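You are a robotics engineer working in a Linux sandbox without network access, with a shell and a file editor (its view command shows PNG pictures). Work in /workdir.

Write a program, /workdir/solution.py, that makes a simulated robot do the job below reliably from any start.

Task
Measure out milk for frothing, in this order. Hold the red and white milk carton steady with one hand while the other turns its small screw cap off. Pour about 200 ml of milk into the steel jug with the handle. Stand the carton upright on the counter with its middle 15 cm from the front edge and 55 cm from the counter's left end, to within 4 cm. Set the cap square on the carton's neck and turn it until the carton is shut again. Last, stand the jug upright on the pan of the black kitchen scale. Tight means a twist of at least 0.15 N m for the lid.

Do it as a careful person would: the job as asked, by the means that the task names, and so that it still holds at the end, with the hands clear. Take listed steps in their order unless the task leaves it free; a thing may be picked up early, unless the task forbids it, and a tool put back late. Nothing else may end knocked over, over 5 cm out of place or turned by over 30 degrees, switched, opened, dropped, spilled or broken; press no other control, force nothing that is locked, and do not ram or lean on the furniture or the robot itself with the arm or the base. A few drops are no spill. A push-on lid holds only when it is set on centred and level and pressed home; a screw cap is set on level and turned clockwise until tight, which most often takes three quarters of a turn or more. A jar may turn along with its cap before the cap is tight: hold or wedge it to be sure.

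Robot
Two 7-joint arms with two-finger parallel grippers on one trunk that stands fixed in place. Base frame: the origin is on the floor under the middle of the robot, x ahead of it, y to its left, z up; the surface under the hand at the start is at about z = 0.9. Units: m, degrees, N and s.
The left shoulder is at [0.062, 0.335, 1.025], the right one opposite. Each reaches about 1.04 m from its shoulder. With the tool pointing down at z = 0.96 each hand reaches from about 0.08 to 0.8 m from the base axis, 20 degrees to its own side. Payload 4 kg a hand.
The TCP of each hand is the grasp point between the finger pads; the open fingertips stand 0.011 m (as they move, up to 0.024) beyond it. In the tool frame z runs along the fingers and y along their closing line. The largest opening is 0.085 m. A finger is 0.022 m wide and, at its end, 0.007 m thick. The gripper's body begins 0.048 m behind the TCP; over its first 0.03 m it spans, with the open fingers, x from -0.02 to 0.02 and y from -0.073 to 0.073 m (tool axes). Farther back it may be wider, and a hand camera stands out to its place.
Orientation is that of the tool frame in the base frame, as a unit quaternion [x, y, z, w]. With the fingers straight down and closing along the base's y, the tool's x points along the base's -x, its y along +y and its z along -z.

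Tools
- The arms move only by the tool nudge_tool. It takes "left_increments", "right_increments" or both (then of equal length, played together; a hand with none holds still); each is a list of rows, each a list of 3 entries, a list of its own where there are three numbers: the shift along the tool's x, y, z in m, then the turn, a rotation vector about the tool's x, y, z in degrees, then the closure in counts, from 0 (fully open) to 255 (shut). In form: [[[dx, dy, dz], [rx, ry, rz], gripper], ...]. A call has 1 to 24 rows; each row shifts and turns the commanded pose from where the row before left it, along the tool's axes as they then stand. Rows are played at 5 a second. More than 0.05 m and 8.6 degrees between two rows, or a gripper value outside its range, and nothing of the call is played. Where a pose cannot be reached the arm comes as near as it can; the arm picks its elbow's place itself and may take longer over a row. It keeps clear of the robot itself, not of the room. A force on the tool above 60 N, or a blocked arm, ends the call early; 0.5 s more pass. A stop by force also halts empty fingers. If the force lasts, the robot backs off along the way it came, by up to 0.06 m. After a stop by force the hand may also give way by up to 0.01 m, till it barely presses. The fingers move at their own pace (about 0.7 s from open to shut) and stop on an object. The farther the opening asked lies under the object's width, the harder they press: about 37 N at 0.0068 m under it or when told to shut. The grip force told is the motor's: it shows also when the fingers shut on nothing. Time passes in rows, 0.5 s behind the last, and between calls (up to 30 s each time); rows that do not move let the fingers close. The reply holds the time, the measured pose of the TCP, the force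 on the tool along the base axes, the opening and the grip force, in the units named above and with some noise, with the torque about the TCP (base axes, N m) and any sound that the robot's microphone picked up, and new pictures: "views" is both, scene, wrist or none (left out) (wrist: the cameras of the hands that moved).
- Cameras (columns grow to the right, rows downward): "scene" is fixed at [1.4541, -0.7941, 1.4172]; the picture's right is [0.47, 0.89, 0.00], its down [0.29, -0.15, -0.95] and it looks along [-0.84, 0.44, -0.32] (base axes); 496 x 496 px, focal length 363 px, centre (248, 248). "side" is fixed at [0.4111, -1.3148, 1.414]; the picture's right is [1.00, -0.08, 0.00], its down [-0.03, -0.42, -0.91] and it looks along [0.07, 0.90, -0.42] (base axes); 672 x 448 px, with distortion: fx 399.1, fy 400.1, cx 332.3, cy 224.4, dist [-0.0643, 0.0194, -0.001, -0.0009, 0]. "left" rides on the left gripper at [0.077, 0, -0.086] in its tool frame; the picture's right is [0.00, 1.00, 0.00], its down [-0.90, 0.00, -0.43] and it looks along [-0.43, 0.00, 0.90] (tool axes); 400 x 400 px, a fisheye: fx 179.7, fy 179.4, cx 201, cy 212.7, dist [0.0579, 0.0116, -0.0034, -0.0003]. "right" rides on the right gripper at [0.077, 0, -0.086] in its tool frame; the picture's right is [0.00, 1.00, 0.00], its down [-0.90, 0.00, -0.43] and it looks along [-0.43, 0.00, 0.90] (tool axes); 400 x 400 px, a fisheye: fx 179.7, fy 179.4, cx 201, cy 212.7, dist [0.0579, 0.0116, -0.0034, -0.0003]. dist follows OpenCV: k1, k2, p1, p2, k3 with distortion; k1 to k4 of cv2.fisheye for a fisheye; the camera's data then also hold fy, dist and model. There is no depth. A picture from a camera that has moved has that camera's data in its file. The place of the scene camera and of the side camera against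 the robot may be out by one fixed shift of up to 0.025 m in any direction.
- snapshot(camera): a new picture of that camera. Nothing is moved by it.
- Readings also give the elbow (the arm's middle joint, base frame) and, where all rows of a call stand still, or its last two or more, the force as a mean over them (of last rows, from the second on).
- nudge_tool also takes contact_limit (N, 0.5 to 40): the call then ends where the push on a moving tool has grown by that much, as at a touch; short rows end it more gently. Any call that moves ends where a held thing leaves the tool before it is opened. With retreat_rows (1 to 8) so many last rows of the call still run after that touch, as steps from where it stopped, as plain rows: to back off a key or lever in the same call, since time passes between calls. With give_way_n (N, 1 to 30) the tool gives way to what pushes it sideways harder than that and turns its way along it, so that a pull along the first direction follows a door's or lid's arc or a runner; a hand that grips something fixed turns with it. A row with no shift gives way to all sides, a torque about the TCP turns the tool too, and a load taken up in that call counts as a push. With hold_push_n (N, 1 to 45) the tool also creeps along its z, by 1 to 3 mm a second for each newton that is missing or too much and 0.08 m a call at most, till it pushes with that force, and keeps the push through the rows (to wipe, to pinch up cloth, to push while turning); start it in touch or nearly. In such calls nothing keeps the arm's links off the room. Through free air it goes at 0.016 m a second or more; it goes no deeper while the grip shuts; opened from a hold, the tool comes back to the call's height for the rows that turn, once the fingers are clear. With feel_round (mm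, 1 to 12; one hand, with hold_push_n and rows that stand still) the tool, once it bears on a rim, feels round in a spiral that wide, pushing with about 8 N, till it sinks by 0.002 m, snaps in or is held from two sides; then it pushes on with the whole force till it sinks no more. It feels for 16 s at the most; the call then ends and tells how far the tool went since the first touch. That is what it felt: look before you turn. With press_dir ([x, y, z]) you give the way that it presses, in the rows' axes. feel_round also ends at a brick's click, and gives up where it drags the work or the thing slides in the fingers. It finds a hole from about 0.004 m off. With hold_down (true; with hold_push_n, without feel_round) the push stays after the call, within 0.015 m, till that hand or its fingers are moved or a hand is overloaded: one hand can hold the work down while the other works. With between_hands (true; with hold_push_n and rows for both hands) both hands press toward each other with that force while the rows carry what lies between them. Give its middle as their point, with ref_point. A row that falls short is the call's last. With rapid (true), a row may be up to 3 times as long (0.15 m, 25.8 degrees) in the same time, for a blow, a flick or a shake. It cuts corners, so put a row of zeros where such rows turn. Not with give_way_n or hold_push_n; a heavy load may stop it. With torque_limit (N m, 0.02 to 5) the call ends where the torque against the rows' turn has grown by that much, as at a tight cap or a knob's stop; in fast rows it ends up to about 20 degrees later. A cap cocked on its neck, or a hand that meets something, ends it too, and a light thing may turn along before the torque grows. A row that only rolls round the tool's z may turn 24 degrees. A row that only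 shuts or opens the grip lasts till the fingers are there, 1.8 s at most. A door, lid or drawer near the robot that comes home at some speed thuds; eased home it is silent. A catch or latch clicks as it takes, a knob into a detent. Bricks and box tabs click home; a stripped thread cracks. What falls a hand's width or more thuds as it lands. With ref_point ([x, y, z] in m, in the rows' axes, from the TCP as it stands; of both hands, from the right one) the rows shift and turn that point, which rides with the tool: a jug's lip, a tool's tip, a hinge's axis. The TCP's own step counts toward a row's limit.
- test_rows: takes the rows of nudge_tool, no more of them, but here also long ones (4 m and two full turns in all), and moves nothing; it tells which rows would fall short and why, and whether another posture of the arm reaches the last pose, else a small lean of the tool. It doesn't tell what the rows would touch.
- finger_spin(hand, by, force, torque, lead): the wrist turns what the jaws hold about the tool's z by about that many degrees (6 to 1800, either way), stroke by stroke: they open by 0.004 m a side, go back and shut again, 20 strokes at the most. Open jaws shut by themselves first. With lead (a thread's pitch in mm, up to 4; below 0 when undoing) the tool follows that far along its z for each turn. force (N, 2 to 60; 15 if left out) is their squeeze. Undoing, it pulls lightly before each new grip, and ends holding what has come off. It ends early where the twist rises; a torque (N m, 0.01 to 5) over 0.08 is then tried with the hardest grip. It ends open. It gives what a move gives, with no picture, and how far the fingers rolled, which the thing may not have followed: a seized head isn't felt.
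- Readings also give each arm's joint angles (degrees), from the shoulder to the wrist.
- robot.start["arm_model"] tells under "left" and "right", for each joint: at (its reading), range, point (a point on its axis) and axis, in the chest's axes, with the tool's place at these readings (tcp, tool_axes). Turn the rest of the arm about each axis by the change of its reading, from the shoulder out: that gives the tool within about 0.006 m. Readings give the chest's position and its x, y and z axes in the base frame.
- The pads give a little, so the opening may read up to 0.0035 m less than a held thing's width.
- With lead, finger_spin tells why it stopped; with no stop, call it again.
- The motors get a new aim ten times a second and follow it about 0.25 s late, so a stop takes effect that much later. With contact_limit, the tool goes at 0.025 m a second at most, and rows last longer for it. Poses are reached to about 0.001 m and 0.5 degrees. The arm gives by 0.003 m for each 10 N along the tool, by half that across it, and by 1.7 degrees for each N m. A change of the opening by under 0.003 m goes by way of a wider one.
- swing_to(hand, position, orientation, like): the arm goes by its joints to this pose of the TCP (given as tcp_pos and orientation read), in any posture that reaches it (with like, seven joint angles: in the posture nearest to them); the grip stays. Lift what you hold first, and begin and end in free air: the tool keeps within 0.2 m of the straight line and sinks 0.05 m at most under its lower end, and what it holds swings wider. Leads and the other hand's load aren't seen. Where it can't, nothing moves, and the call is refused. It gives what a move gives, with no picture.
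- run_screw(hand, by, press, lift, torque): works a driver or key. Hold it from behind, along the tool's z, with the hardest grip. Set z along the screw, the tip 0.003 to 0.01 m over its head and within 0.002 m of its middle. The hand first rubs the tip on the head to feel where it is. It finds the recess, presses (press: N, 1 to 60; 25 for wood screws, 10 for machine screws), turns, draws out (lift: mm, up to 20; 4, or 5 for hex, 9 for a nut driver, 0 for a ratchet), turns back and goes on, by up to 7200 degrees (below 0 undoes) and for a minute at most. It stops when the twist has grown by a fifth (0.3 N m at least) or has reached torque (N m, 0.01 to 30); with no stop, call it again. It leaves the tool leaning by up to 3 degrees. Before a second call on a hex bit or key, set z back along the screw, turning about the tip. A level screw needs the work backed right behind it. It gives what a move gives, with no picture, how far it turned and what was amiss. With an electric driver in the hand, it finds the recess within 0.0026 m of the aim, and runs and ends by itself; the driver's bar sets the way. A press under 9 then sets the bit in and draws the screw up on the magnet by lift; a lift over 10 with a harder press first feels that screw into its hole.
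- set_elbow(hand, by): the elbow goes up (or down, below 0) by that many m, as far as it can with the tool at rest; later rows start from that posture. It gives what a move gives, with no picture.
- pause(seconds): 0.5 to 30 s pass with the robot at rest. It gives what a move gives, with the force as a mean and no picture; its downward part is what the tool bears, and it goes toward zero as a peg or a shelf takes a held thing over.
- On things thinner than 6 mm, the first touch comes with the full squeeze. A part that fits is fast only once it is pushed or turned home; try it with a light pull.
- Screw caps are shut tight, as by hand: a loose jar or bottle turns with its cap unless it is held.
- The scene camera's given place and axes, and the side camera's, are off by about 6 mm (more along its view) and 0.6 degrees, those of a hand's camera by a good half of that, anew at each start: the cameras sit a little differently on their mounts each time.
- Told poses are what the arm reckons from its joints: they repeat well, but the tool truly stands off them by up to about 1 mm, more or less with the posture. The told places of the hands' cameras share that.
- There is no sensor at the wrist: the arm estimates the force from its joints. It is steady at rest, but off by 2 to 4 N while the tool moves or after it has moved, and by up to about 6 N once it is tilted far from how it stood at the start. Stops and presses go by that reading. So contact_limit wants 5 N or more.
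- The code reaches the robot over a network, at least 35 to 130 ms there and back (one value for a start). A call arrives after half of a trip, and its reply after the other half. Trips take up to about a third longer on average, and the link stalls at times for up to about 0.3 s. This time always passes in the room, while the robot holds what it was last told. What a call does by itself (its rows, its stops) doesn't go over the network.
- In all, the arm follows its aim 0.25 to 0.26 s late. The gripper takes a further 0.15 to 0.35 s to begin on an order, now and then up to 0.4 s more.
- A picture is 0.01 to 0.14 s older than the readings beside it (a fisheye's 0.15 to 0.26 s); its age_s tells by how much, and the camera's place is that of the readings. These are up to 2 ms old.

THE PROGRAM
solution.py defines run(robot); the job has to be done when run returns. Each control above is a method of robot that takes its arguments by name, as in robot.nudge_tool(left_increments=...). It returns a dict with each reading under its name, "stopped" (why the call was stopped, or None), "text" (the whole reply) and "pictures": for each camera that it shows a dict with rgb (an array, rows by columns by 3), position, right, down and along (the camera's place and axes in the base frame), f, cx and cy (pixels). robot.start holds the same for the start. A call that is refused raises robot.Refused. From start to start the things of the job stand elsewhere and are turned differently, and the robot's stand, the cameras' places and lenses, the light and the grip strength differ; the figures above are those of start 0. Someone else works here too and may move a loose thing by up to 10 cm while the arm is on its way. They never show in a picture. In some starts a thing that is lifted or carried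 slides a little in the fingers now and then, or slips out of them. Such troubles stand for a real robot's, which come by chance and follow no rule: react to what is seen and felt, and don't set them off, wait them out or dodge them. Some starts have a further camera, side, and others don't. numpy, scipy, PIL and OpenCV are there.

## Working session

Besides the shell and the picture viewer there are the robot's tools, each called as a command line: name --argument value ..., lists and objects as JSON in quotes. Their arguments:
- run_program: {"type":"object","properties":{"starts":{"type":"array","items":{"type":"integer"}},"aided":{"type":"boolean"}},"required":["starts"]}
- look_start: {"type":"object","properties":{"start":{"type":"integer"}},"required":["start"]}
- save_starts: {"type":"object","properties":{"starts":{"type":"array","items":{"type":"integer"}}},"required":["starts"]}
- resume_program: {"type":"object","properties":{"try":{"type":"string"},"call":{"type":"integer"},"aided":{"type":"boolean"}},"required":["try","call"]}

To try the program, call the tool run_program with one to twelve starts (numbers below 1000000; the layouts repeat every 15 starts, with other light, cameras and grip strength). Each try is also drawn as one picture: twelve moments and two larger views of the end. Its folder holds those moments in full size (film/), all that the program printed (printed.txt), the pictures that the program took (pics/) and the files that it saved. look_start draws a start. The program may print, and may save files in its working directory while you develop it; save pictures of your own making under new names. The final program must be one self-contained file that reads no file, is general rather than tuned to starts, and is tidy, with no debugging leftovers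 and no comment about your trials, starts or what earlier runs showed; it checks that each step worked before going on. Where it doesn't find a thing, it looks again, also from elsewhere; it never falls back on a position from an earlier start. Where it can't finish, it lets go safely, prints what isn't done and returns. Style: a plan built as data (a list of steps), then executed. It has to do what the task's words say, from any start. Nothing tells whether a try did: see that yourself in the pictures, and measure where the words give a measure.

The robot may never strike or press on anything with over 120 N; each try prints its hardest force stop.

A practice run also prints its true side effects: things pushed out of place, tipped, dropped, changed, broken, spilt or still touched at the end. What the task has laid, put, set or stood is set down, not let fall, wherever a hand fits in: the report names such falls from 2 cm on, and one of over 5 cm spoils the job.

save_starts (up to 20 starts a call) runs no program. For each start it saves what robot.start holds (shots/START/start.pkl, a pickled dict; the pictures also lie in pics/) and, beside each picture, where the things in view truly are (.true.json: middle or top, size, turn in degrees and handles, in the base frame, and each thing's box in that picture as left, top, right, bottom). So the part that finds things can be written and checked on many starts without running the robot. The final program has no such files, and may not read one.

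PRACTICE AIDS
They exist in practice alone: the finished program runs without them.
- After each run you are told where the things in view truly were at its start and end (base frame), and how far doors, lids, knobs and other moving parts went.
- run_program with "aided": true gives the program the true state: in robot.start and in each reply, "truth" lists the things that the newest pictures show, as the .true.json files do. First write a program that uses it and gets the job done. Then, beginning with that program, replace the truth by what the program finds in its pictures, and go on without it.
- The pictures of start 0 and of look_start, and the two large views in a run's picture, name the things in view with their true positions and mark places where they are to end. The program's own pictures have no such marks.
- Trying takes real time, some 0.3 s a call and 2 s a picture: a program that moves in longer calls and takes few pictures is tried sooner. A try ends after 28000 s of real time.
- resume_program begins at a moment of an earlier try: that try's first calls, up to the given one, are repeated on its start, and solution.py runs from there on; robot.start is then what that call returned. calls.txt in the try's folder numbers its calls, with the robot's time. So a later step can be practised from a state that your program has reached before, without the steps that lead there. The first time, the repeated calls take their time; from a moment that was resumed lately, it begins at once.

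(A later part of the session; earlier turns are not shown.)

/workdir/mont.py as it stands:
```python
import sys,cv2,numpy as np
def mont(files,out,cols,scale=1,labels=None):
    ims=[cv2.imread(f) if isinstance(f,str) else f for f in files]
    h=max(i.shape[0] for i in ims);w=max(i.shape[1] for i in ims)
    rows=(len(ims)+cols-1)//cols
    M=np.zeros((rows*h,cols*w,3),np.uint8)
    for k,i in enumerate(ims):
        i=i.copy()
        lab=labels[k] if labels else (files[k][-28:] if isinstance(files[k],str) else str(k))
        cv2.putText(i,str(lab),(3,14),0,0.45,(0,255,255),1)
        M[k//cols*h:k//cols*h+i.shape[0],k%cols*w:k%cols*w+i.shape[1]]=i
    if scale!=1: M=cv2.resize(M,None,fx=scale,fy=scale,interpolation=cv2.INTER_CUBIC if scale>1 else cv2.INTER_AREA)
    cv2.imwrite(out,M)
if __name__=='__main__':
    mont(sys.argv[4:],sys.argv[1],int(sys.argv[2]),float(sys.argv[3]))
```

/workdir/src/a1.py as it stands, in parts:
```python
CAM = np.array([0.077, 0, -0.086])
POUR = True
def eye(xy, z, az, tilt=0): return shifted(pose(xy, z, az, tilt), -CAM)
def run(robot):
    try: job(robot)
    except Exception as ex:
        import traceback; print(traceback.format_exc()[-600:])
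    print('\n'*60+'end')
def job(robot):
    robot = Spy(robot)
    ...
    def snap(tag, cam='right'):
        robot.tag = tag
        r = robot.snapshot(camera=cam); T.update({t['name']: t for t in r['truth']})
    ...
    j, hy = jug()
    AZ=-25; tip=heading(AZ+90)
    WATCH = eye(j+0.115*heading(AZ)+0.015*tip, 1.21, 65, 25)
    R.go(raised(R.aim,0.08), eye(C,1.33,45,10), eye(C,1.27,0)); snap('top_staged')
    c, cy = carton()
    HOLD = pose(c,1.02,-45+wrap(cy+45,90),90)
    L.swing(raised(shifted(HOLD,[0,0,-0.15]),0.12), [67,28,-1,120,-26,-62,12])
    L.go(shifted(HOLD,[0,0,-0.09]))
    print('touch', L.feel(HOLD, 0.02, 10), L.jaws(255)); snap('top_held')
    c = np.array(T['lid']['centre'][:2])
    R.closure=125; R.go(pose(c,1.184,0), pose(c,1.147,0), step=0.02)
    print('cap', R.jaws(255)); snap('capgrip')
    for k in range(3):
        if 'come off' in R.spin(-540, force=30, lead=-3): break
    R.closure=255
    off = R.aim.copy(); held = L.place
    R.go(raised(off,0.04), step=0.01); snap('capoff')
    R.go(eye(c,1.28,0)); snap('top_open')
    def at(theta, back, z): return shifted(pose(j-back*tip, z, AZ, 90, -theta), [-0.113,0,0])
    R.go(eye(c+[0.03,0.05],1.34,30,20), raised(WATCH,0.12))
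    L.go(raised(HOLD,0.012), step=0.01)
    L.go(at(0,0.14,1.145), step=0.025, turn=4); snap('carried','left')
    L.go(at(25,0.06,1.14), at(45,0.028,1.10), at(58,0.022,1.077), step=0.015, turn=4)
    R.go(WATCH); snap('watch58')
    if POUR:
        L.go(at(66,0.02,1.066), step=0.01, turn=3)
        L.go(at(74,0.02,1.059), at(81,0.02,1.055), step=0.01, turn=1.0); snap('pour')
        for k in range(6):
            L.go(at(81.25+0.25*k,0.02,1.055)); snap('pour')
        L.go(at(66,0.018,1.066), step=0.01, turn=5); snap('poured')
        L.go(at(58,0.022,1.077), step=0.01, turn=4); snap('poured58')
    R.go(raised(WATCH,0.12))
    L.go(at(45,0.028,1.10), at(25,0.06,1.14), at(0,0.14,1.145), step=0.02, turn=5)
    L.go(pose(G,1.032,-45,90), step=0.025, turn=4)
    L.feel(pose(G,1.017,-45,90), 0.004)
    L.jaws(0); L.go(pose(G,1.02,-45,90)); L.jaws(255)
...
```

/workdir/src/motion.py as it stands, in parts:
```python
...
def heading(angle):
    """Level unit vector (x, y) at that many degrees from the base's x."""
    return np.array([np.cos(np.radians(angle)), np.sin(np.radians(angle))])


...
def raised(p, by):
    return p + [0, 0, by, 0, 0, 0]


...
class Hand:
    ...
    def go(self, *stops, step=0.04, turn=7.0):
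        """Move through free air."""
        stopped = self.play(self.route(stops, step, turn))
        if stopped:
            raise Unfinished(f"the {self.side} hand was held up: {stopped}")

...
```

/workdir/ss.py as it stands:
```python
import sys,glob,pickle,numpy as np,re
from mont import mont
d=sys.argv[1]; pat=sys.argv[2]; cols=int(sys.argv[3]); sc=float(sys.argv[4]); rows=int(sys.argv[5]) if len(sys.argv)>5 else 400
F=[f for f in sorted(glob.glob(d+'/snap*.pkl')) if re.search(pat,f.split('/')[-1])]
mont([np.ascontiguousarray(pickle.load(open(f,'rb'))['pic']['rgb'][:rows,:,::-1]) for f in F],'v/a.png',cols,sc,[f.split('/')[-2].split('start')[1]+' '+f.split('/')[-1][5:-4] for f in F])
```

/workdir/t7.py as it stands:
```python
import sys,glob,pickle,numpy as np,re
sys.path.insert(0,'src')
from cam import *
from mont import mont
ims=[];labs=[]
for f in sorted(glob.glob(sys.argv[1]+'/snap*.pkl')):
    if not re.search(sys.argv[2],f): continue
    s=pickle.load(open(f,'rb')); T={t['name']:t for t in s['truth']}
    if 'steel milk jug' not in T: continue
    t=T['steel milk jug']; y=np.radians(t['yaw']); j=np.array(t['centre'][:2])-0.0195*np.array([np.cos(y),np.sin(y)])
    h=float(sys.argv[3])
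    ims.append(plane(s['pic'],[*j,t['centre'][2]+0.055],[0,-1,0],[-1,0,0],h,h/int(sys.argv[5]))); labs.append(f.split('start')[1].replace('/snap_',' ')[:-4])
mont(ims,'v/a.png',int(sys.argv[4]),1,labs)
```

View /workdir/v/a.png

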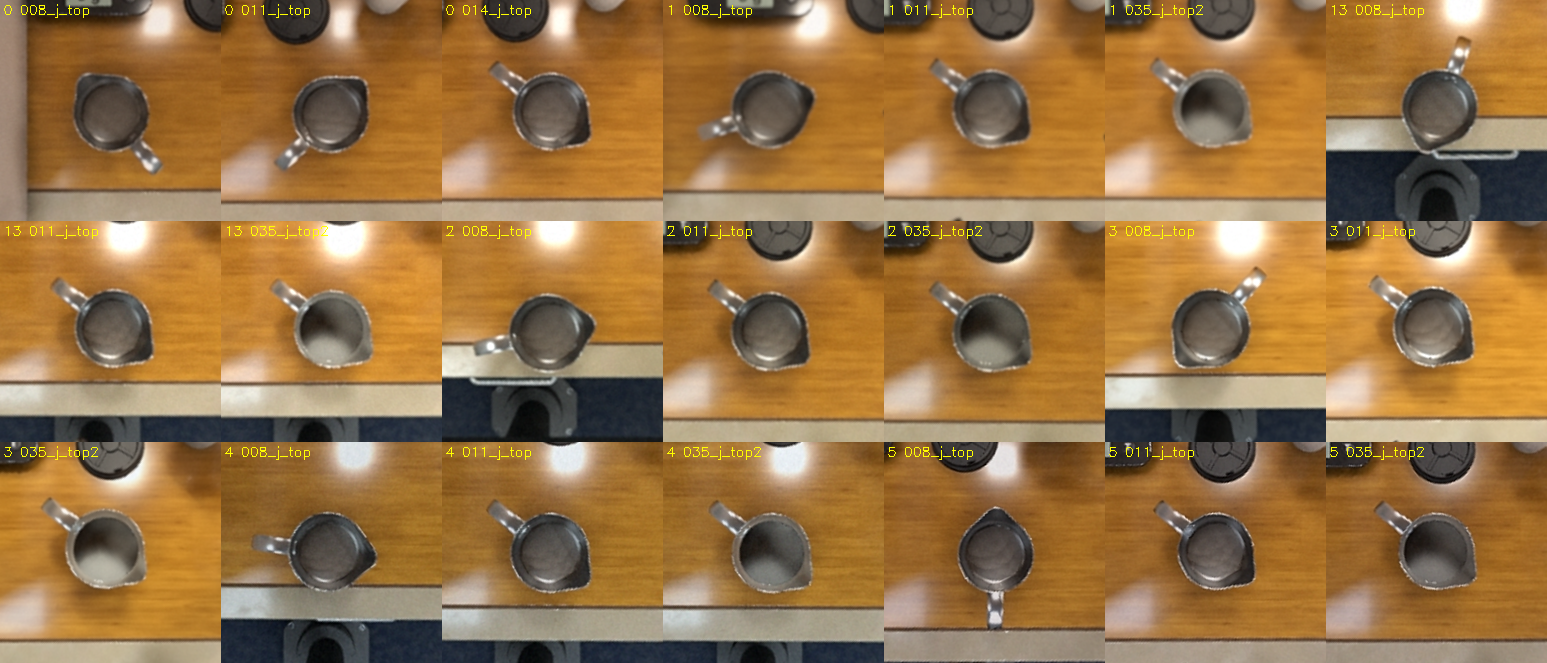

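```bash
cd /workdir && cat > moves.py <<'E'
import sys,glob,pickle,numpy as np
for d in sorted(glob.glob(sys.argv[1])):
    last={}; out=[]
    for f in sorted(glob.glob(d+'/snap*.pkl')):
        s=pickle.load(open(f,'rb')); seen={}
        for t in s['truth'] or []:
            if t['name'] in ('lid',) or 'centre' not in t: continue
            if sum(u['name']==t['name'] for u in s['truth'])>1 or t['name'] in('paper cup','cup lid','plastic cup','syrup bottle'): continue
            c=np.array(t['centre'])
            if t['name'] in last and np.linalg.norm((c-last[t['name']])[:2])>0.01: out.append(f"{f.split('snap_')[1][:-4]}:{t['name'][-6:]}:{np.linalg.norm(c-last[t['name']]):.2f}")
            last[t['name']]=c
    print(d, ' '.join(out))
E
python3 moves.py 'runs/011*'; python3 t7.py 'runs/011*' 'level' 0.055 4 190
```

```text
runs/011_start1 007_c_carried:carton:0.05 010_j_carried:lk jug:0.15 017_carried:carton:0.19 018_watch58:carton:0.02 019_pour:carton:0.03 026_poured:carton:0.02 028_levelA:carton:0.12 038_scale:lk jug:0.15 039_j_over:lk jug:0.18
runs/011_start13 007_c_carried:carton:0.05 010_j_carried:lk jug:0.08 017_carried:carton:0.20 018_watch58:carton:0.03 019_pour:carton:0.03 028_levelA:carton:0.15 038_scale:lk jug:0.18 039_j_over:lk jug:0.18
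runs/011_start2 007_c_carried:carton:0.04 010_j_carried:lk jug:0.14 017_carried:carton:0.18 018_watch58:carton:0.02 019_pour:carton:0.03 026_poured:carton:0.02 028_levelA:carton:0.12 038_scale:lk jug:0.15 039_j_over:lk jug:0.17
runs/011_start3 007_c_carried:carton:0.12 010_j_carried:lk jug:0.08 017_carried:carton:0.18 018_watch58:carton:0.03 019_pour:carton:0.03 028_levelA:carton:0.12 038_scale:lk jug:0.15 039_j_over:lk jug:0.17
runs/011_start4 007_c_carried:carton:0.07 010_j_carried:lk jug:0.07 017_carried:carton:0.19 018_watch58:carton:0.03 019_pour:carton:0.03 028_levelA:carton:0.14 038_scale:lk jug:0.18 039_j_over:lk jug:0.18
runs/011_start5 007_c_carried:carton:0.12 010_j_carried:lk jug:0.08 017_carried:carton:0.18 018_watch58:carton:0.03 019_pour:carton:0.03 026_poured:carton:0.03 028_levelA:carton:0.12 038_scale:lk jug:0.15 039_j_over:lk jug:0.17
```

View /workdir/v/a.png

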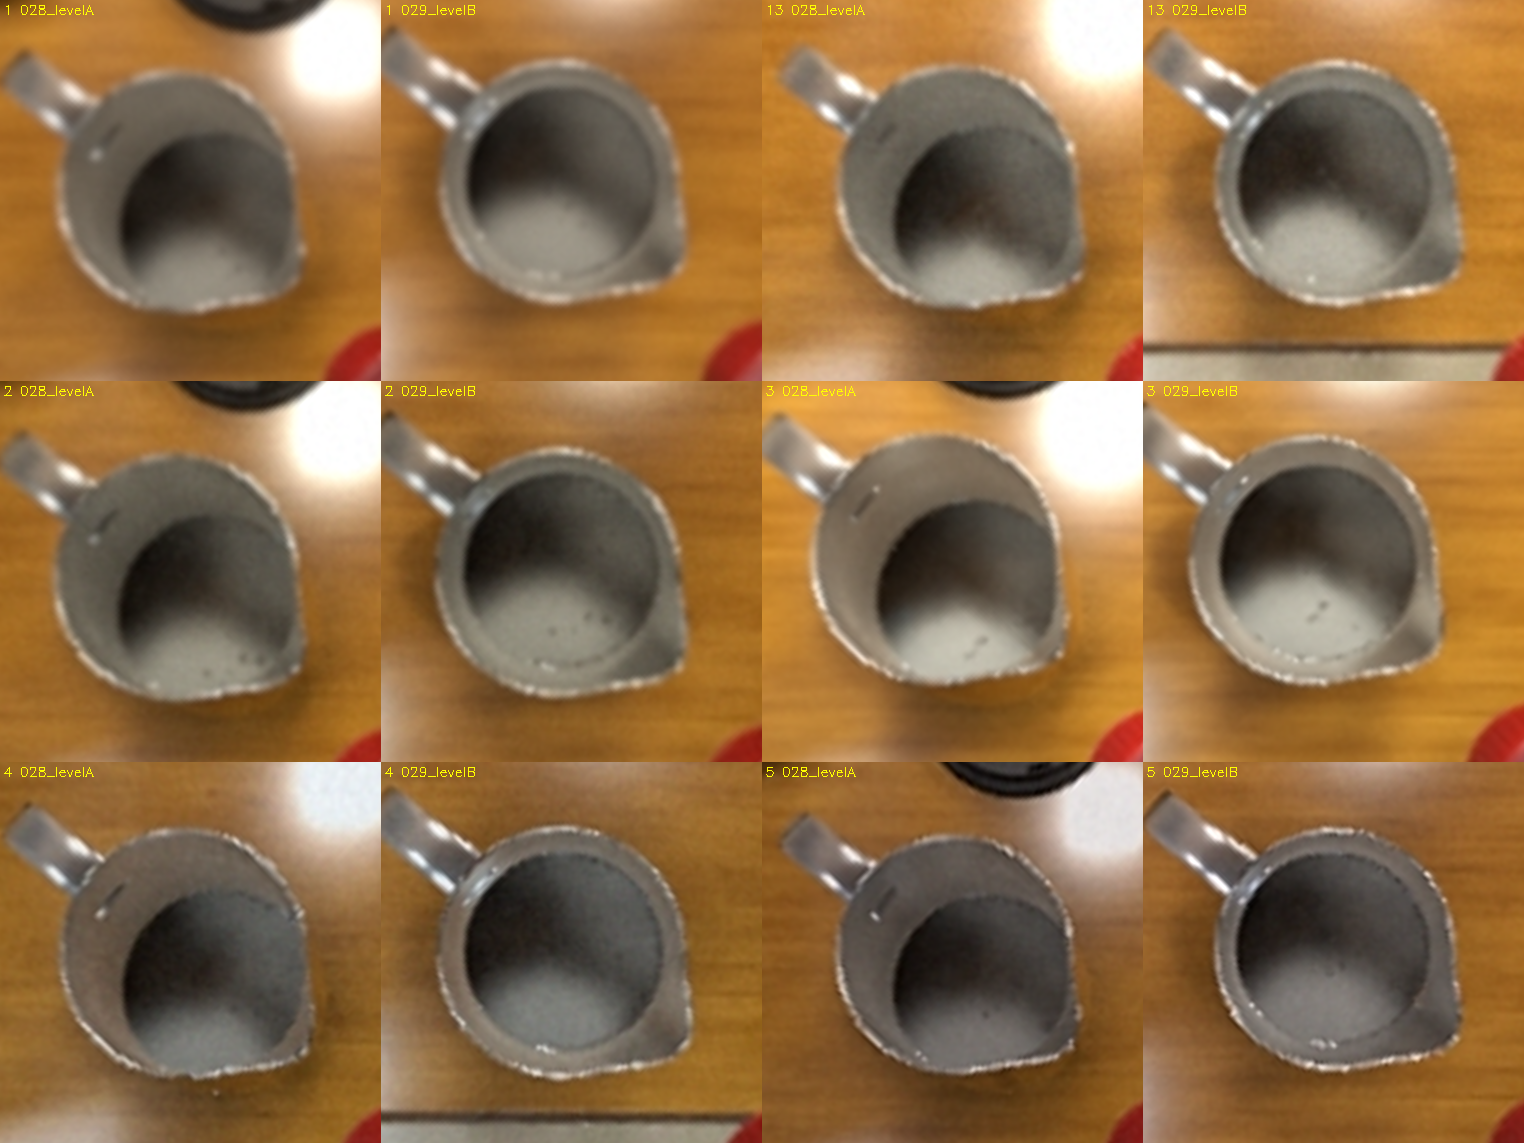

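```bash
cd /workdir && python3 ss.py 'runs/011_start[12]' '017_carried|watch58|021_pour|top_open|cap_over|j_ready|j_up|j_over' 4 1 400
```

```text
(no output)
```

View /workdir/v/a.png

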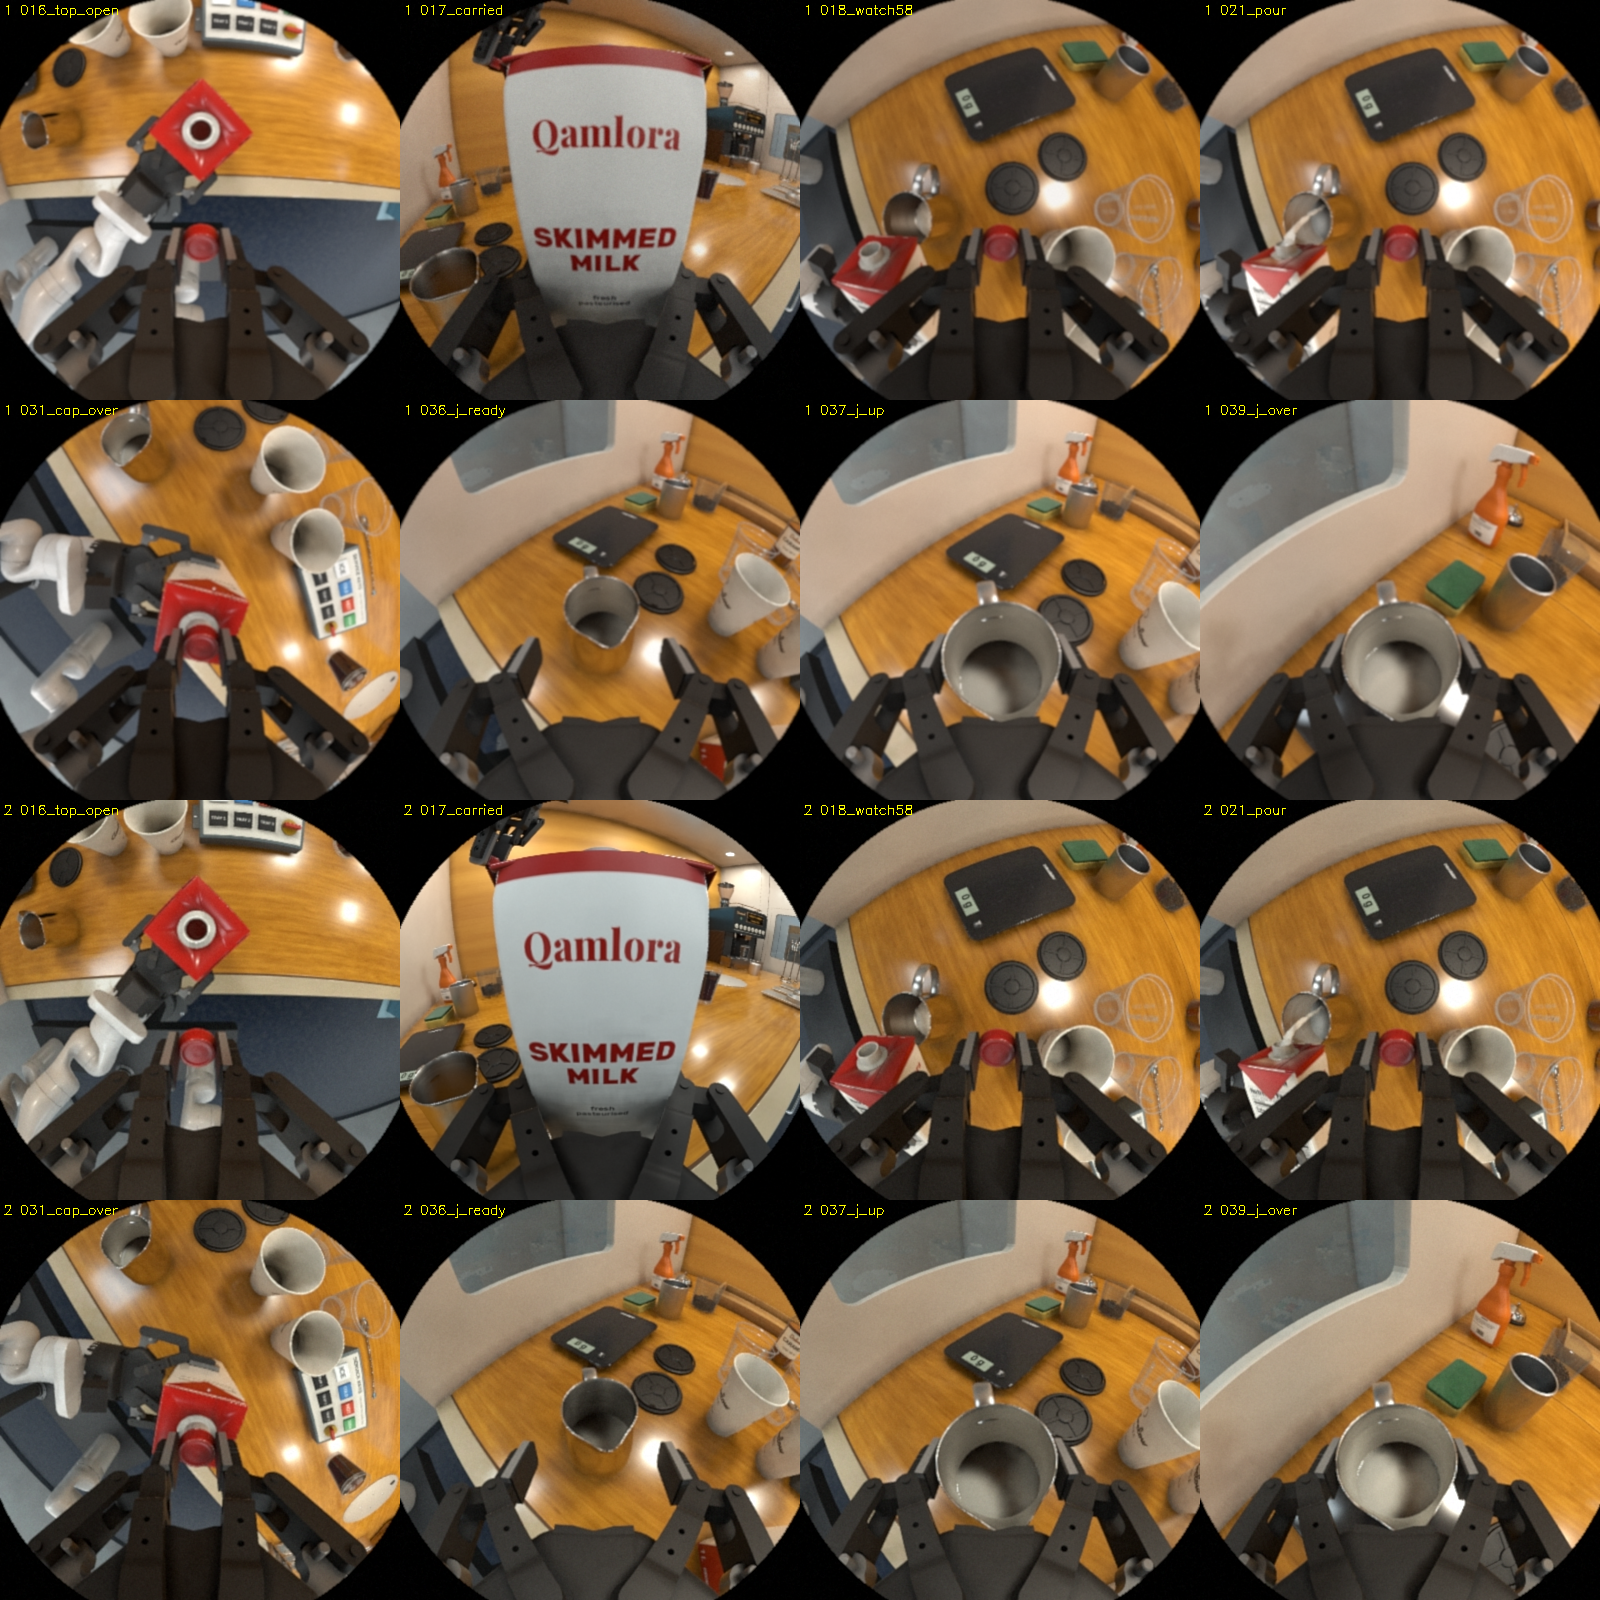

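```bash
cd /workdir && python3 - <<'E'
s=open('src/a1.py').read()
s=s.replace("POUR = True","POUR = False")
s=s.replace("print('\\n'*60+'end')","print(' '*3000+'end')")
s=s.replace("snap('top_held')","snap('top_held'); snap('l_held','left')")
s=s.replace("R.go(WATCH); snap('watch58')","R.go(WATCH); snap('watch58'); snap('l_58','left')")
s=s.replace("""    if POUR:
        R.go(eye(j-0.05*heading(45),1.19,45,25)); snap('levelA')
        R.go(eye(j,1.19,45,10)); snap('levelB'); R.go(raised(R.aim,0.12))
""","""    R.go(eye(j-0.02*heading(45),1.3,45,25), eye(j-0.085*heading(30),1.2,30,35)); snap('levelC'); R.go(raised(R.aim,0.12))
""")
open('src/a1.py','w').write(s)
E
cat src/motion.py src/dev.py src/a1.py > solution.py && python3 -c "import ast;ast.parse(open('solution.py').read())"
```

```text
(no output)
```

run_program --starts '[6,7,8,10,11,12,14,15,24,17]' --aided true

```text
start 6: the program ran to its end; ended at 186 s after 56 calls; force stops 0; side effects: milk/cap is still touched; picture: runs/012_start6/film.png
truly, at the start (base frame, m): milk carton middle [0.573, -0.297, 1.016], turned -89.0 degrees; steel milk jug middle [0.51, 0.04, 0.955], turned -167.0 degrees; counter front strip top [0.53, -0.4, 0.9], turned -90.0 degrees; kitchen scale pan top [0.818, 0.104, 0.918], turned -90.0 degrees; lid middle [0.573, -0.297, 1.131], turned -89.0 degrees
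truly, at the end (base frame, m): milk carton middle [0.545, -0.371, 1.017], turned -45.0 degrees; steel milk jug middle [0.538, -0.053, 0.955], turned 52.0 degrees; counter front strip top [0.53, -0.4, 0.9], turned -90.0 degrees; kitchen scale pan top [0.818, 0.104, 0.918], turned -90.0 degrees; lid middle [0.628, -0.123, 1.21], turned -165.0 degrees; paper cup middle [0.73, -0.316, 0.959], turned -100.0 degrees; left tray key middle [0.755, -0.414, 0.942], slid to -0.0 (shut 0.0, open 0.002); middle tray key middle [0.755, -0.458, 0.942], slid to -0.0 (shut 0.0, open 0.002); right tray key middle [0.755, -0.502, 0.942], slid to -0.0 (shut 0.0, open 0.002); ice key middle [0.802, -0.414, 0.955], slid to -0.0 (shut 0.0, open 0.002); paper cup middle [0.745, -0.201, 0.959], turned -80.0 degrees; cold water key middle [0.802, -0.458, 0.955], slid to -0.0 (shut 0.0, open 0.002); pump switch middle [0.754, -0.546, 0.948], turned to 90.0 degrees (shut 0.0, open 90.0); hot tap key middle [0.802, -0.502, 0.955], slid to -0.0 (shut 0.0, open 0.002); soda key middle [0.802, -0.546, 0.955], slid to -0.0 (shut 0.0, open 0.002); cup lid middle [0.72, -0.076, 0.906], turned -75.0 degrees
truly, parts that move: left tray key slides from 0 (shut) to 2 (open) mm: -0 at the start, -0 to -0 on the way, -0 at the end; middle tray key slides from 0 (shut) to 2 (open) mm: -0 at the start, -0 to -0 on the way, -0 at the end; ice key slides from 0 (shut) to 2 (open) mm: -0 at the start, -0 to -0 on the way, -0 at the end; right tray key slides from 0 (shut) to 2 (open) mm: -0 at the start, -0 to -0 on the way, -0 at the end; cold water key slides from 0 (shut) to 2 (open) mm: -0 at the start, -0 to -0 on the way, -0 at the end; pump switch turns from 0 (shut) to 90 (open) degrees: 90 at the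 start, 90 to 90 on the way, 90 at the end; hot tap key slides from 0 (shut) to 2 (open) mm: -0 at the start, -0 to -0 on the way, -0 at the end; kitchen scale tare button slides from 0 (shut) to 2 (open) mm: -0 at the start, -0 to -0 on the way, -0 at the end
                                                                                                                                                                                                                                                                                                                                                                                                                                                                                                                                                                                                                                                                                                                                                                                                                                                                                                                                                                                                                                                                                                                                                                                                                                                                                                                                                                                                                                                                                                                                                                                                                                                                                                                                                                                                                                                                                                                                                                                                                                                                                                                                                                                                                           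                                                                                                                                                                                                                                                                                                                                                                     end

start 7: the program ran to its end; ended at 235 s after 97 calls; force stops 0; side effects: milk tipped; spilled 470 ml or g; something was spilt; picture: runs/012_start7/film.png
truly, at the start (base frame, m): milk carton middle [0.55, -0.317, 1.016], turned -150.0 degrees; steel milk jug middle [0.545, 0.033, 0.955], turned -47.0 degrees; counter front strip top [0.53, -0.35, 0.9], turned -90.0 degrees; kitchen scale pan top [0.818, 0.201, 0.918], turned -90.0 degrees; lid middle [0.55, -0.317, 1.131], turned -150.0 degrees
truly, at the end (base frame, m): milk carton middle [0.485, -0.183, 0.934], turned -136.0 degrees; steel milk jug middle [0.586, 0.036, 0.955], turned 42.0 degrees; counter front strip top [0.53, -0.35, 0.9], turned -90.0 degrees; kitchen scale pan top [0.818, 0.201, 0.918], turned -90.0 degrees; cup lid middle [0.72, 0.021, 0.906], turned -75.0 degrees; paper cup middle [0.745, -0.104, 0.959], turned -80.0 degrees; kitchen scale tare button middle [0.714, 0.146, 0.919], slid to -0.0 (shut 0.0, open 0.002); left counter drawer middle [0.587, -0.018, 0.744], slid to 0.0 (shut 0.0, open 0.38); paper cup middle [0.73, -0.219, 0.959], turned -100.0 degrees; cup lid middle [0.83, 0.036, 0.906], turned 10.0 degrees; plastic cup middle [0.87, -0.089, 0.959], turned -40.0 degrees; kitchen scale middle [0.8, 0.201, 0.909], turned -90.0 degrees; plastic cup middle [0.855, -0.209, 0.959], turned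 -90.0 degrees; left tray key middle [0.755, -0.364, 0.942], slid to -0.0 (shut 0.0, open 0.002); ice key middle [0.802, -0.364, 0.955], slid to -0.0 (shut 0.0, open 0.002)
truly, parts that move: left tray key slides from 0 (shut) to 2 (open) mm: -0 at the start, -0 to -0 on the way, -0 at the end; middle tray key slides from 0 (shut) to 2 (open) mm: -0 at the start, -0 to -0 on the way, -0 at the end; right tray key slides from 0 (shut) to 2 (open) mm: -0 at the start, -0 to -0 on the way, -0 at the end; ice key slides from 0 (shut) to 2 (open) mm: -0 at the start, -0 to -0 on the way, -0 at the end; pump switch turns from 0 (shut) to 90 (open) degrees: 90 at the start, 90 to 90 on the way, 90 at the end; cold water key slides from 0 (shut) to 2 (open) mm: -0 at the start, -0 to -0 on the way, -0 at the end; hot tap key slides from 0 (shut) to 2 (open) mm: -0 at the start, -0 to -0 on the way, -0 at the end; soda key slides from 0 (shut) to 2 (open) mm: -0 at the start, -0 to -0 on the way, -0 at the end
                                                                                                                                                                                                                                                                                                                                                                                                                                                                                                                                                                                                                                                                                                                                                                                                                                                                                                                                                                                                                                                                                                                                                                                                                                                                                                                                                                                                                                  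                                                                                                                                                                                                                                                                                                                                                                                                                                                                                                                                                                                                                                                                                                                                                                                                                                                                                                                                                                                                                                                                                                                                                              end

start 8: the program ran to its end; ended at 253 s after 106 calls; force stops 0; side effects: none; picture: runs/012_start8/film.png
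truly, at the start (base frame, m): milk carton middle [0.505, -0.27, 1.016], turned 12.0 degrees; steel milk jug middle [0.515, 0.148, 0.955], turned 27.0 degrees; counter front strip top [0.48, -0.3, 0.9], turned -90.0 degrees; kitchen scale pan top [0.768, 0.192, 0.918], turned -90.0 degrees; lid middle [0.505, -0.27, 1.131], turned 12.0 degrees; kitchen scale tare button middle [0.664, 0.137, 0.919], slid to -0.0 (shut 0.0, open 0.002)
truly, at the end (base frame, m): milk carton middle [0.501, -0.2, 1.016], turned 45.0 degrees; steel milk jug middle [0.78, 0.208, 0.973], turned 51.0 degrees; counter front strip top [0.48, -0.3, 0.9], turned -90.0 degrees; kitchen scale pan top [0.768, 0.192, 0.918], turned -90.0 degrees; kitchen scale tare button middle [0.664, 0.137, 0.919], slid to -0.0 (shut 0.0, open 0.002); kitchen scale middle [0.75, 0.192, 0.909], turned -90.0 degrees; cup lid middle [0.67, 0.012, 0.906], turned -75.0 degrees; cup lid middle [0.78, 0.027, 0.906], turned 10.0 degrees; paper cup middle [0.695, -0.113, 0.959], turned -80.0 degrees; plastic cup middle [0.82, -0.098, 0.959], turned -40.0 degrees; sponge middle [0.95, 0.222, 0.916]; steel spoon pot middle [0.97, 0.132, 0.95], turned -90.0 degrees; lid middle [0.501, -0.2, 1.133], turned 1.0 degrees; paper cup middle [0.68, -0.228, 0.959], turned -100.0 degrees; plastic cup middle [0.805, -0.218, 0.959], turned -90.0 degrees
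truly, parts that move: kitchen scale tare button slides from 0 (shut) to 2 (open) mm: -0 at the start, -0 to -0 on the way, -0 at the end; left tray key slides from 0 (shut) to 2 (open) mm: -0 at the start, -0 to -0 on the way, -0 at the end; middle tray key slides from 0 (shut) to 2 (open) mm: -0 at the start, -0 to -0 on the way, -0 at the end; right tray key slides from 0 (shut) to 2 (open) mm: -0 at the start, -0 to -0 on the way, -0 at the end; ice key slides from 0 (shut) to 2 (open) mm: -0 at the start, -0 to -0 on the way, -0 at the end; pump switch turns from 0 (shut) to 90 (open) degrees: 90 at the start, 90 to 90 on the way, 90 at the end; cold water key slides from 0 (shut) to 2 (open) mm: -0 at the start, -0 to -0 on the way, -0 at the end; hot tap key slides from 0 (shut) to 2 (open) mm: -0 at the start, -0 to -0 on the way, -0 at the end
                                                                                                                                                                                                                                                                                                                                                                                                                                                                                                                                                                                                                                                                                                                                                                                                                                                                                                                                                                                                                                                                                                                                                                                                                                                                                                                                                                                                                                                                                                                                                                                              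                                                                                                                                                                                                                                                                                                                                                                                                                                                                                                                                                                                                                                                                                                                                                                                                                                                                                                                                                                                                  end

start 10: the program ran to its end; ended at 275 s after 119 calls; force stops 0; side effects: none; picture: runs/012_start10/film.png
truly, at the start (base frame, m): milk carton middle [0.489, -0.304, 1.016], turned 18.0 degrees; steel milk jug middle [0.43, 0.056, 0.955], turned -103.0 degrees; counter front strip top [0.48, -0.4, 0.9], turned -90.0 degrees; kitchen scale pan top [0.768, 0.145, 0.918], turned -90.0 degrees; lid middle [0.489, -0.304, 1.131], turned 17.0 degrees; kitchen scale tare button middle [0.664, 0.09, 0.919], slid to -0.0 (shut 0.0, open 0.002)
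truly, at the end (base frame, m): milk carton middle [0.501, -0.3, 1.016], turned 45.0 degrees; steel milk jug middle [0.78, 0.16, 0.973], turned 52.0 degrees; counter front strip top [0.48, -0.4, 0.9], turned -90.0 degrees; kitchen scale pan top [0.768, 0.145, 0.918], turned -90.0 degrees; kitchen scale tare button middle [0.664, 0.09, 0.919], slid to -0.0 (shut 0.0, open 0.002); kitchen scale middle [0.75, 0.145, 0.909], turned -90.0 degrees; cup lid middle [0.67, -0.035, 0.906], turned -75.0 degrees; cup lid middle [0.78, -0.02, 0.906], turned 10.0 degrees; paper cup middle [0.695, -0.16, 0.959], turned -80.0 degrees; plastic cup middle [0.82, -0.145, 0.959], turned -40.0 degrees; sponge middle [0.95, 0.175, 0.916]; steel spoon pot middle [0.97, 0.085, 0.95], turned -90.0 degrees; paper cup middle [0.68, -0.275, 0.959], turned -100.0 degrees; plastic cup middle [0.805, -0.265, 0.959], turned -90.0 degrees; lid middle [0.501, -0.3, 1.133], turned 22.0 degrees
truly, parts that move: kitchen scale tare button slides from 0 (shut) to 2 (open) mm: -0 at the start, -0 to -0 on the way, -0 at the end; left tray key slides from 0 (shut) to 2 (open) mm: -0 at the start, -0 to -0 on the way, -0 at the end; middle tray key slides from 0 (shut) to 2 (open) mm: -0 at the start, -0 to -0 on the way, -0 at the end; ice key slides from 0 (shut) to 2 (open) mm: -0 at the start, -0 to -0 on the way, -0 at the end; right tray key slides from 0 (shut) to 2 (open) mm: -0 at the start, -0 to -0 on the way, -0 at the end; cold water key slides from 0 (shut) to 2 (open) mm: -0 at the start, -0 to -0 on the way, -0 at the end; pump switch turns from 0 (shut) to 90 (open) degrees: 90 at the start, 90 to 90 on the way, 90 at the end; hot tap key slides from 0 (shut) to 2 (open) mm: -0 at the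 start, -0 to -0 on the way, -0 at the end
                                                                                                                                                                                                                                                                                                                                                                                                                                                                                                                                                                                                                                                                                                                                                                                                                                                                                                                                                                                                                                                                                                                                                                                                                                                                                                                                                                                                                                                                                                                                                                                                                                                                                                                                                                                                                                                                                                                                                                                                                                                                                                                                                                                                                                                                                                                                                                                                                                                     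                                                                                                                                           end

start 11: the program ran to its end; ended at 210 s after 87 calls; force stops 0; side effects: milk tipped; spilled 437 ml or g; something was spilt; picture: runs/012_start11/film.png
truly, at the start (base frame, m): milk carton middle [0.522, -0.202, 1.016], turned 86.0 degrees; steel milk jug middle [0.423, -0.002, 0.955], turned 122.0 degrees; counter front strip top [0.48, -0.35, 0.9], turned -90.0 degrees; kitchen scale pan top [0.748, 0.18, 0.918], turned -90.0 degrees; lid middle [0.522, -0.202, 1.131], turned 86.0 degrees; cup lid middle [0.65, 0.0, 0.906], turned -75.0 degrees
truly, at the end (base frame, m): milk carton middle [0.437, -0.186, 0.934], turned 45.0 degrees; steel milk jug middle [0.538, -0.004, 0.955], turned 52.0 degrees; counter front strip top [0.48, -0.35, 0.9], turned -90.0 degrees; kitchen scale pan top [0.748, 0.18, 0.918], turned -90.0 degrees; middle tray key middle [0.705, -0.408, 0.942], slid to -0.0 (shut 0.0, open 0.002); left tray key middle [0.705, -0.364, 0.942], slid to -0.0 (shut 0.0, open 0.002); right tray key middle [0.705, -0.452, 0.942], slid to -0.0 (shut 0.0, open 0.002); paper cup middle [0.66, -0.24, 0.959], turned -100.0 degrees; pump switch middle [0.704, -0.496, 0.948], turned to 90.0 degrees (shut 0.0, open 90.0); cold water key middle [0.752, -0.408, 0.955], slid to -0.0 (shut 0.0, open 0.002); ice key middle [0.752, -0.364, 0.955], slid to -0.0 (shut 0.0, open 0.002); hot tap key middle [0.752, -0.452, 0.955], slid to -0.0 (shut 0.0, open 0.002); soda key middle [0.752, -0.496, 0.955], slid to -0.0 (shut 0.0, open 0.002); ice cube middle [0.706, -0.654, 0.996], turned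 28.0 degrees; paper cup middle [0.675, -0.125, 0.959], turned -80.0 degrees; ice cube middle [0.721, -0.678, 0.995], turned -15.0 degrees
truly, parts that move: left tray key slides from 0 (shut) to 2 (open) mm: -0 at the start, -0 to -0 on the way, -0 at the end; kitchen scale tare button slides from 0 (shut) to 2 (open) mm: -0 at the start, -0 to -0 on the way, -0 at the end; middle tray key slides from 0 (shut) to 2 (open) mm: -0 at the start, -0 to -0 on the way, -0 at the end; ice key slides from 0 (shut) to 2 (open) mm: -0 at the start, -0 to -0 on the way, -0 at the end; right tray key slides from 0 (shut) to 2 (open) mm: -0 at the start, -0 to -0 on the way, -0 at the end; cold water key slides from 0 (shut) to 2 (open) mm: -0 at the start, -0 to -0 on the way, -0 at the end; pump switch turns from 0 (shut) to 90 (open) degrees: 90 at the start, 90 to 90 on the way, 90 at the end; hot tap key slides from 0 (shut) to 2 (open) mm: -0 at the start, -0 to -0 on the way, -0 at the end
                                                                                                                                                                                                                                                                                                                                                                                                                                                                                                                                                                                                                                                                                                                                                                                                                                                                                                                                                                                                                                                                                                                                                                                                                                                                                                                                                                                                                                                   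                                                                                                                                                                                                                                                                                                                                                                                                                                                                                                                                                                                                                                                                                                                                                                                                                                                                                                                                                                                                                                                                                                                                             end

start 12: the program ran to its end; ended at 249 s after 106 calls; force stops 0; side effects: none; picture: runs/012_start12/film.png
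truly, at the start (base frame, m): milk carton middle [0.581, -0.285, 1.016], turned 45.0 degrees; steel milk jug middle [0.574, 0.092, 0.955], turned 86.0 degrees; counter front strip top [0.53, -0.35, 0.9], turned -90.0 degrees; kitchen scale pan top [0.841, 0.18, 0.918], turned -90.0 degrees; lid middle [0.581, -0.285, 1.131], turned 45.0 degrees
truly, at the end (base frame, m): milk carton middle [0.551, -0.251, 1.016], turned 46.0 degrees; steel milk jug middle [0.854, 0.197, 0.973], turned 53.0 degrees; counter front strip top [0.53, -0.35, 0.9], turned -90.0 degrees; kitchen scale pan top [0.841, 0.18, 0.918], turned -90.0 degrees; kitchen scale tare button middle [0.737, 0.125, 0.919], slid to -0.0 (shut 0.0, open 0.002); kitchen scale middle [0.823, 0.18, 0.909], turned -90.0 degrees; cup lid middle [0.743, 0.0, 0.906], turned -75.0 degrees; cup lid middle [0.853, 0.015, 0.906], turned 10.0 degrees; paper cup middle [0.768, -0.125, 0.959], turned -80.0 degrees; plastic cup middle [0.893, -0.11, 0.959], turned -40.0 degrees; left counter drawer middle [0.587, -0.018, 0.744], slid to 0.0 (shut 0.0, open 0.38); sponge middle [1.023, 0.21, 0.916]; steel spoon pot middle [1.043, 0.12, 0.95], turned -90.0 degrees; paper cup middle [0.753, -0.24, 0.959], turned -100.0 degrees; lid middle [0.551, -0.251, 1.131], turned 16.0 degrees; plastic cup middle [0.878, -0.23, 0.959], turned -90.0 degrees
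truly, parts that move: left tray key slides from 0 (shut) to 2 (open) mm: -0 at the start, -0 to -0 on the way, -0 at the end; middle tray key slides from 0 (shut) to 2 (open) mm: -0 at the start, -0 to -0 on the way, -0 at the end; ice key slides from 0 (shut) to 2 (open) mm: -0 at the start, -0 to -0 on the way, -0 at the end; right tray key slides from 0 (shut) to 2 (open) mm: -0 at the start, -0 to -0 on the way, -0 at the end; cold water key slides from 0 (shut) to 2 (open) mm: -0 at the start, -0 to -0 on the way, -0 at the end; pump switch turns from 0 (shut) to 90 (open) degrees: 90 at the start, 90 to 90 on the way, 90 at the end; hot tap key slides from 0 (shut) to 2 (open) mm: -0 at the start, -0 to -0 on the way, -0 at the end; soda key slides from 0 (shut) to 2 (open) mm: -0 at the start, -0 to -0 on the way, -0 at the end
                                                                                                                                                                                                                                                                                                                                                                                                                                                                                                                                                                                                                                                                                                                                                                                                                                                                                                                                                                                                                                                                                                                                                                                                                                                                                                                                                                                                                                                                                                                                                                                                               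                                                                                                                                                                                                                                                                                                                                                                                                                                                                                                                                                                                                                                                                                                                                                                                                                                                                                                                                                                                 end

start 14: the program ran to its end; ended at 246 s after 105 calls; force stops 0; side effects: none; picture: runs/012_start14/film.png
truly, at the start (base frame, m): milk carton middle [0.545, -0.42, 1.016], turned -49.0 degrees; steel milk jug middle [0.522, 0.028, 0.955], turned 146.0 degrees; counter front strip top [0.53, -0.4, 0.9], turned -90.0 degrees; kitchen scale pan top [0.818, 0.146, 0.918], turned -90.0 degrees; lid middle [0.545, -0.42, 1.131], turned -49.0 degrees
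truly, at the end (base frame, m): milk carton middle [0.549, -0.3, 1.016], turned -45.0 degrees; steel milk jug middle [0.83, 0.162, 0.973], turned 53.0 degrees; counter front strip top [0.53, -0.4, 0.9], turned -90.0 degrees; kitchen scale pan top [0.818, 0.146, 0.918], turned -90.0 degrees; kitchen scale tare button middle [0.714, 0.091, 0.919], slid to -0.0 (shut 0.0, open 0.002); kitchen scale middle [0.8, 0.146, 0.909], turned -90.0 degrees; cup lid middle [0.72, -0.034, 0.906], turned -75.0 degrees; cup lid middle [0.83, -0.019, 0.906], turned 10.0 degrees; paper cup middle [0.745, -0.159, 0.959], turned -80.0 degrees; plastic cup middle [0.87, -0.144, 0.959], turned -40.0 degrees; left counter drawer middle [0.587, -0.068, 0.744], slid to 0.0 (shut 0.0, open 0.38); sponge middle [1.0, 0.176, 0.916]; steel spoon pot middle [1.02, 0.086, 0.95], turned -90.0 degrees; paper cup middle [0.73, -0.274, 0.959], turned -100.0 degrees; plastic cup middle [0.855, -0.264, 0.959], turned -90.0 degrees; lid middle [0.549, -0.3, 1.131], turned -74.0 degrees
truly, parts that move: left tray key slides from 0 (shut) to 2 (open) mm: -0 at the start, -0 to -0 on the way, -0 at the end; middle tray key slides from 0 (shut) to 2 (open) mm: -0 at the start, -0 to -0 on the way, -0 at the end; right tray key slides from 0 (shut) to 2 (open) mm: -0 at the start, -0 to -0 on the way, -0 at the end; pump switch turns from 0 (shut) to 90 (open) degrees: 90 at the start, 90 to 90 on the way, 90 at the end; ice key slides from 0 (shut) to 2 (open) mm: -0 at the start, -0 to -0 on the way, -0 at the end; cold water key slides from 0 (shut) to 2 (open) mm: -0 at the start, -0 to -0 on the way, -0 at the end; hot tap key slides from 0 (shut) to 2 (open) mm: -0 at the start, -0 to -0 on the way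, -0 at the end; soda key slides from 0 (shut) to 2 (open) mm: -0 at the start, -0 to -0 on the way, -0 at the end
                                                                                                                                                                                                                                                                                                                                                                                                                                                                                                                                                                                                                                                                                                                                                                                                                                                                                                                                                                                                                                                                                                                                                                                                                                                                                                                                                                                                                                                                                                                                                                                                                                                                                                                                                                                                                                                                                                                                                                                                                                                                                                                                                                                                                                                                                                                                                                             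                                                                                                                                                                                                                   end

start 15: the program ran to its end; ended at 292 s after 118 calls; force stops 0; side effects: none; picture: runs/012_start15/film.png
truly, at the start (base frame, m): milk carton middle [0.505, -0.229, 1.016], turned 162.0 degrees; steel milk jug middle [0.495, 0.219, 0.955], turned -141.0 degrees; counter front strip top [0.48, -0.3, 0.9], turned -90.0 degrees; kitchen scale pan top [0.768, 0.26, 0.918], turned -90.0 degrees; lid middle [0.505, -0.229, 1.131], turned 162.0 degrees
truly, at the end (base frame, m): milk carton middle [0.501, -0.2, 1.016], turned 135.0 degrees; steel milk jug middle [0.781, 0.276, 0.973], turned 51.0 degrees; counter front strip top [0.48, -0.3, 0.9], turned -90.0 degrees; kitchen scale pan top [0.768, 0.26, 0.918], turned -90.0 degrees; kitchen scale tare button middle [0.664, 0.205, 0.919], slid to -0.0 (shut 0.0, open 0.002); kitchen scale middle [0.75, 0.26, 0.909], turned -90.0 degrees; cup lid middle [0.67, 0.08, 0.906], turned -75.0 degrees; cup lid middle [0.78, 0.095, 0.906], turned 10.0 degrees; paper cup middle [0.695, -0.045, 0.959], turned -80.0 degrees; plastic cup middle [0.82, -0.03, 0.959], turned -40.0 degrees; sponge middle [0.95, 0.29, 0.916]; steel spoon pot middle [0.97, 0.2, 0.95], turned -90.0 degrees; paper cup middle [0.68, -0.16, 0.959], turned -100.0 degrees; plastic cup middle [0.805, -0.15, 0.959], turned -90.0 degrees; lid middle [0.501, -0.2, 1.131], turned -112.0 degrees
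truly, parts that move: left tray key slides from 0 (shut) to 2 (open) mm: -0 at the start, -0 to -0 on the way, -0 at the end; middle tray key slides from 0 (shut) to 2 (open) mm: -0 at the start, -0 to -0 on the way, -0 at the end; ice key slides from 0 (shut) to 2 (open) mm: -0 at the start, -0 to -0 on the way, -0 at the end; right tray key slides from 0 (shut) to 2 (open) mm: -0 at the start, -0 to -0 on the way, -0 at the end; cold water key slides from 0 (shut) to 2 (open) mm: -0 at the start, -0 to -0 on the way, -0 at the end; pump switch turns from 0 (shut) to 90 (open) degrees: 90 at the start, 90 to 90 on the way, 90 at the end; hot tap key slides from 0 (shut) to 2 (open) mm: -0 at the start, -0 to -0 on the way, -0 at the end; soda key slides from 0 (shut) to 2 (open) mm: -0 at the start, -0 to -0 on the way, -0 at the end
                                                                                                                                                                                                                                                                                                                                                                                                                                                                                                                                                                                                                                                                                                                                                                                                                                                                                                                                                                                                                                                                                                                                                                                                                                                                                                                                                                                                                                                                                                                                                                                                               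                                                                                                                                                                                                                                                                                                                                                                                                                                                                                                                                                                                                                                                                                                                                                                                                                                                                                                                                                                                 end

start 24: the program ran to its end; ended at 260 s after 106 calls; force stops 0; side effects: none; picture: runs/012_start24/film.png
truly, at the start (base frame, m): milk carton middle [0.496, -0.271, 1.016], turned -2.0 degrees; steel milk jug middle [0.453, -0.008, 0.955], turned -24.0 degrees; counter front strip top [0.48, -0.3, 0.9], turned -90.0 degrees; kitchen scale pan top [0.768, 0.26, 0.918], turned -90.0 degrees; lid middle [0.496, -0.271, 1.131], turned -2.0 degrees
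truly, at the end (base frame, m): milk carton middle [0.5, -0.201, 1.016], turned -45.0 degrees; steel milk jug middle [0.78, 0.276, 0.973], turned 52.0 degrees; counter front strip top [0.48, -0.3, 0.9], turned -90.0 degrees; kitchen scale pan top [0.768, 0.26, 0.918], turned -90.0 degrees; kitchen scale tare button middle [0.664, 0.205, 0.919], slid to -0.0 (shut 0.0, open 0.002); kitchen scale middle [0.75, 0.26, 0.909], turned -90.0 degrees; cup lid middle [0.67, 0.08, 0.906], turned -75.0 degrees; cup lid middle [0.78, 0.095, 0.906], turned 10.0 degrees; paper cup middle [0.695, -0.045, 0.959], turned -80.0 degrees; plastic cup middle [0.82, -0.03, 0.959], turned -40.0 degrees; left counter drawer middle [0.537, 0.032, 0.744], slid to 0.0 (shut 0.0, open 0.38); sponge middle [0.95, 0.29, 0.916]; steel spoon pot middle [0.97, 0.2, 0.95], turned -90.0 degrees; paper cup middle [0.68, -0.16, 0.959], turned -100.0 degrees; plastic cup middle [0.805, -0.15, 0.959], turned -90.0 degrees; lid middle [0.5, -0.201, 1.131], turned -73.0 degrees
truly, parts that move: left tray key slides from 0 (shut) to 2 (open) mm: -0 at the start, -0 to -0 on the way, -0 at the end; middle tray key slides from 0 (shut) to 2 (open) mm: -0 at the start, -0 to -0 on the way, -0 at the end; right tray key slides from 0 (shut) to 2 (open) mm: -0 at the start, -0 to -0 on the way, -0 at the end; ice key slides from 0 (shut) to 2 (open) mm: -0 at the start, -0 to -0 on the way, -0 at the end; pump switch turns from 0 (shut) to 90 (open) degrees: 90 at the start, 90 to 90 on the way, 90 at the end; cold water key slides from 0 (shut) to 2 (open) mm: -0 at the start, -0 to -0 on the way, -0 at the end; hot tap key slides from 0 (shut) to 2 (open) mm: -0 at the start, -0 to -0 on the way, -0 at the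 end; soda key slides from 0 (shut) to 2 (open) mm: -0 at the start, -0 to -0 on the way, -0 at the end
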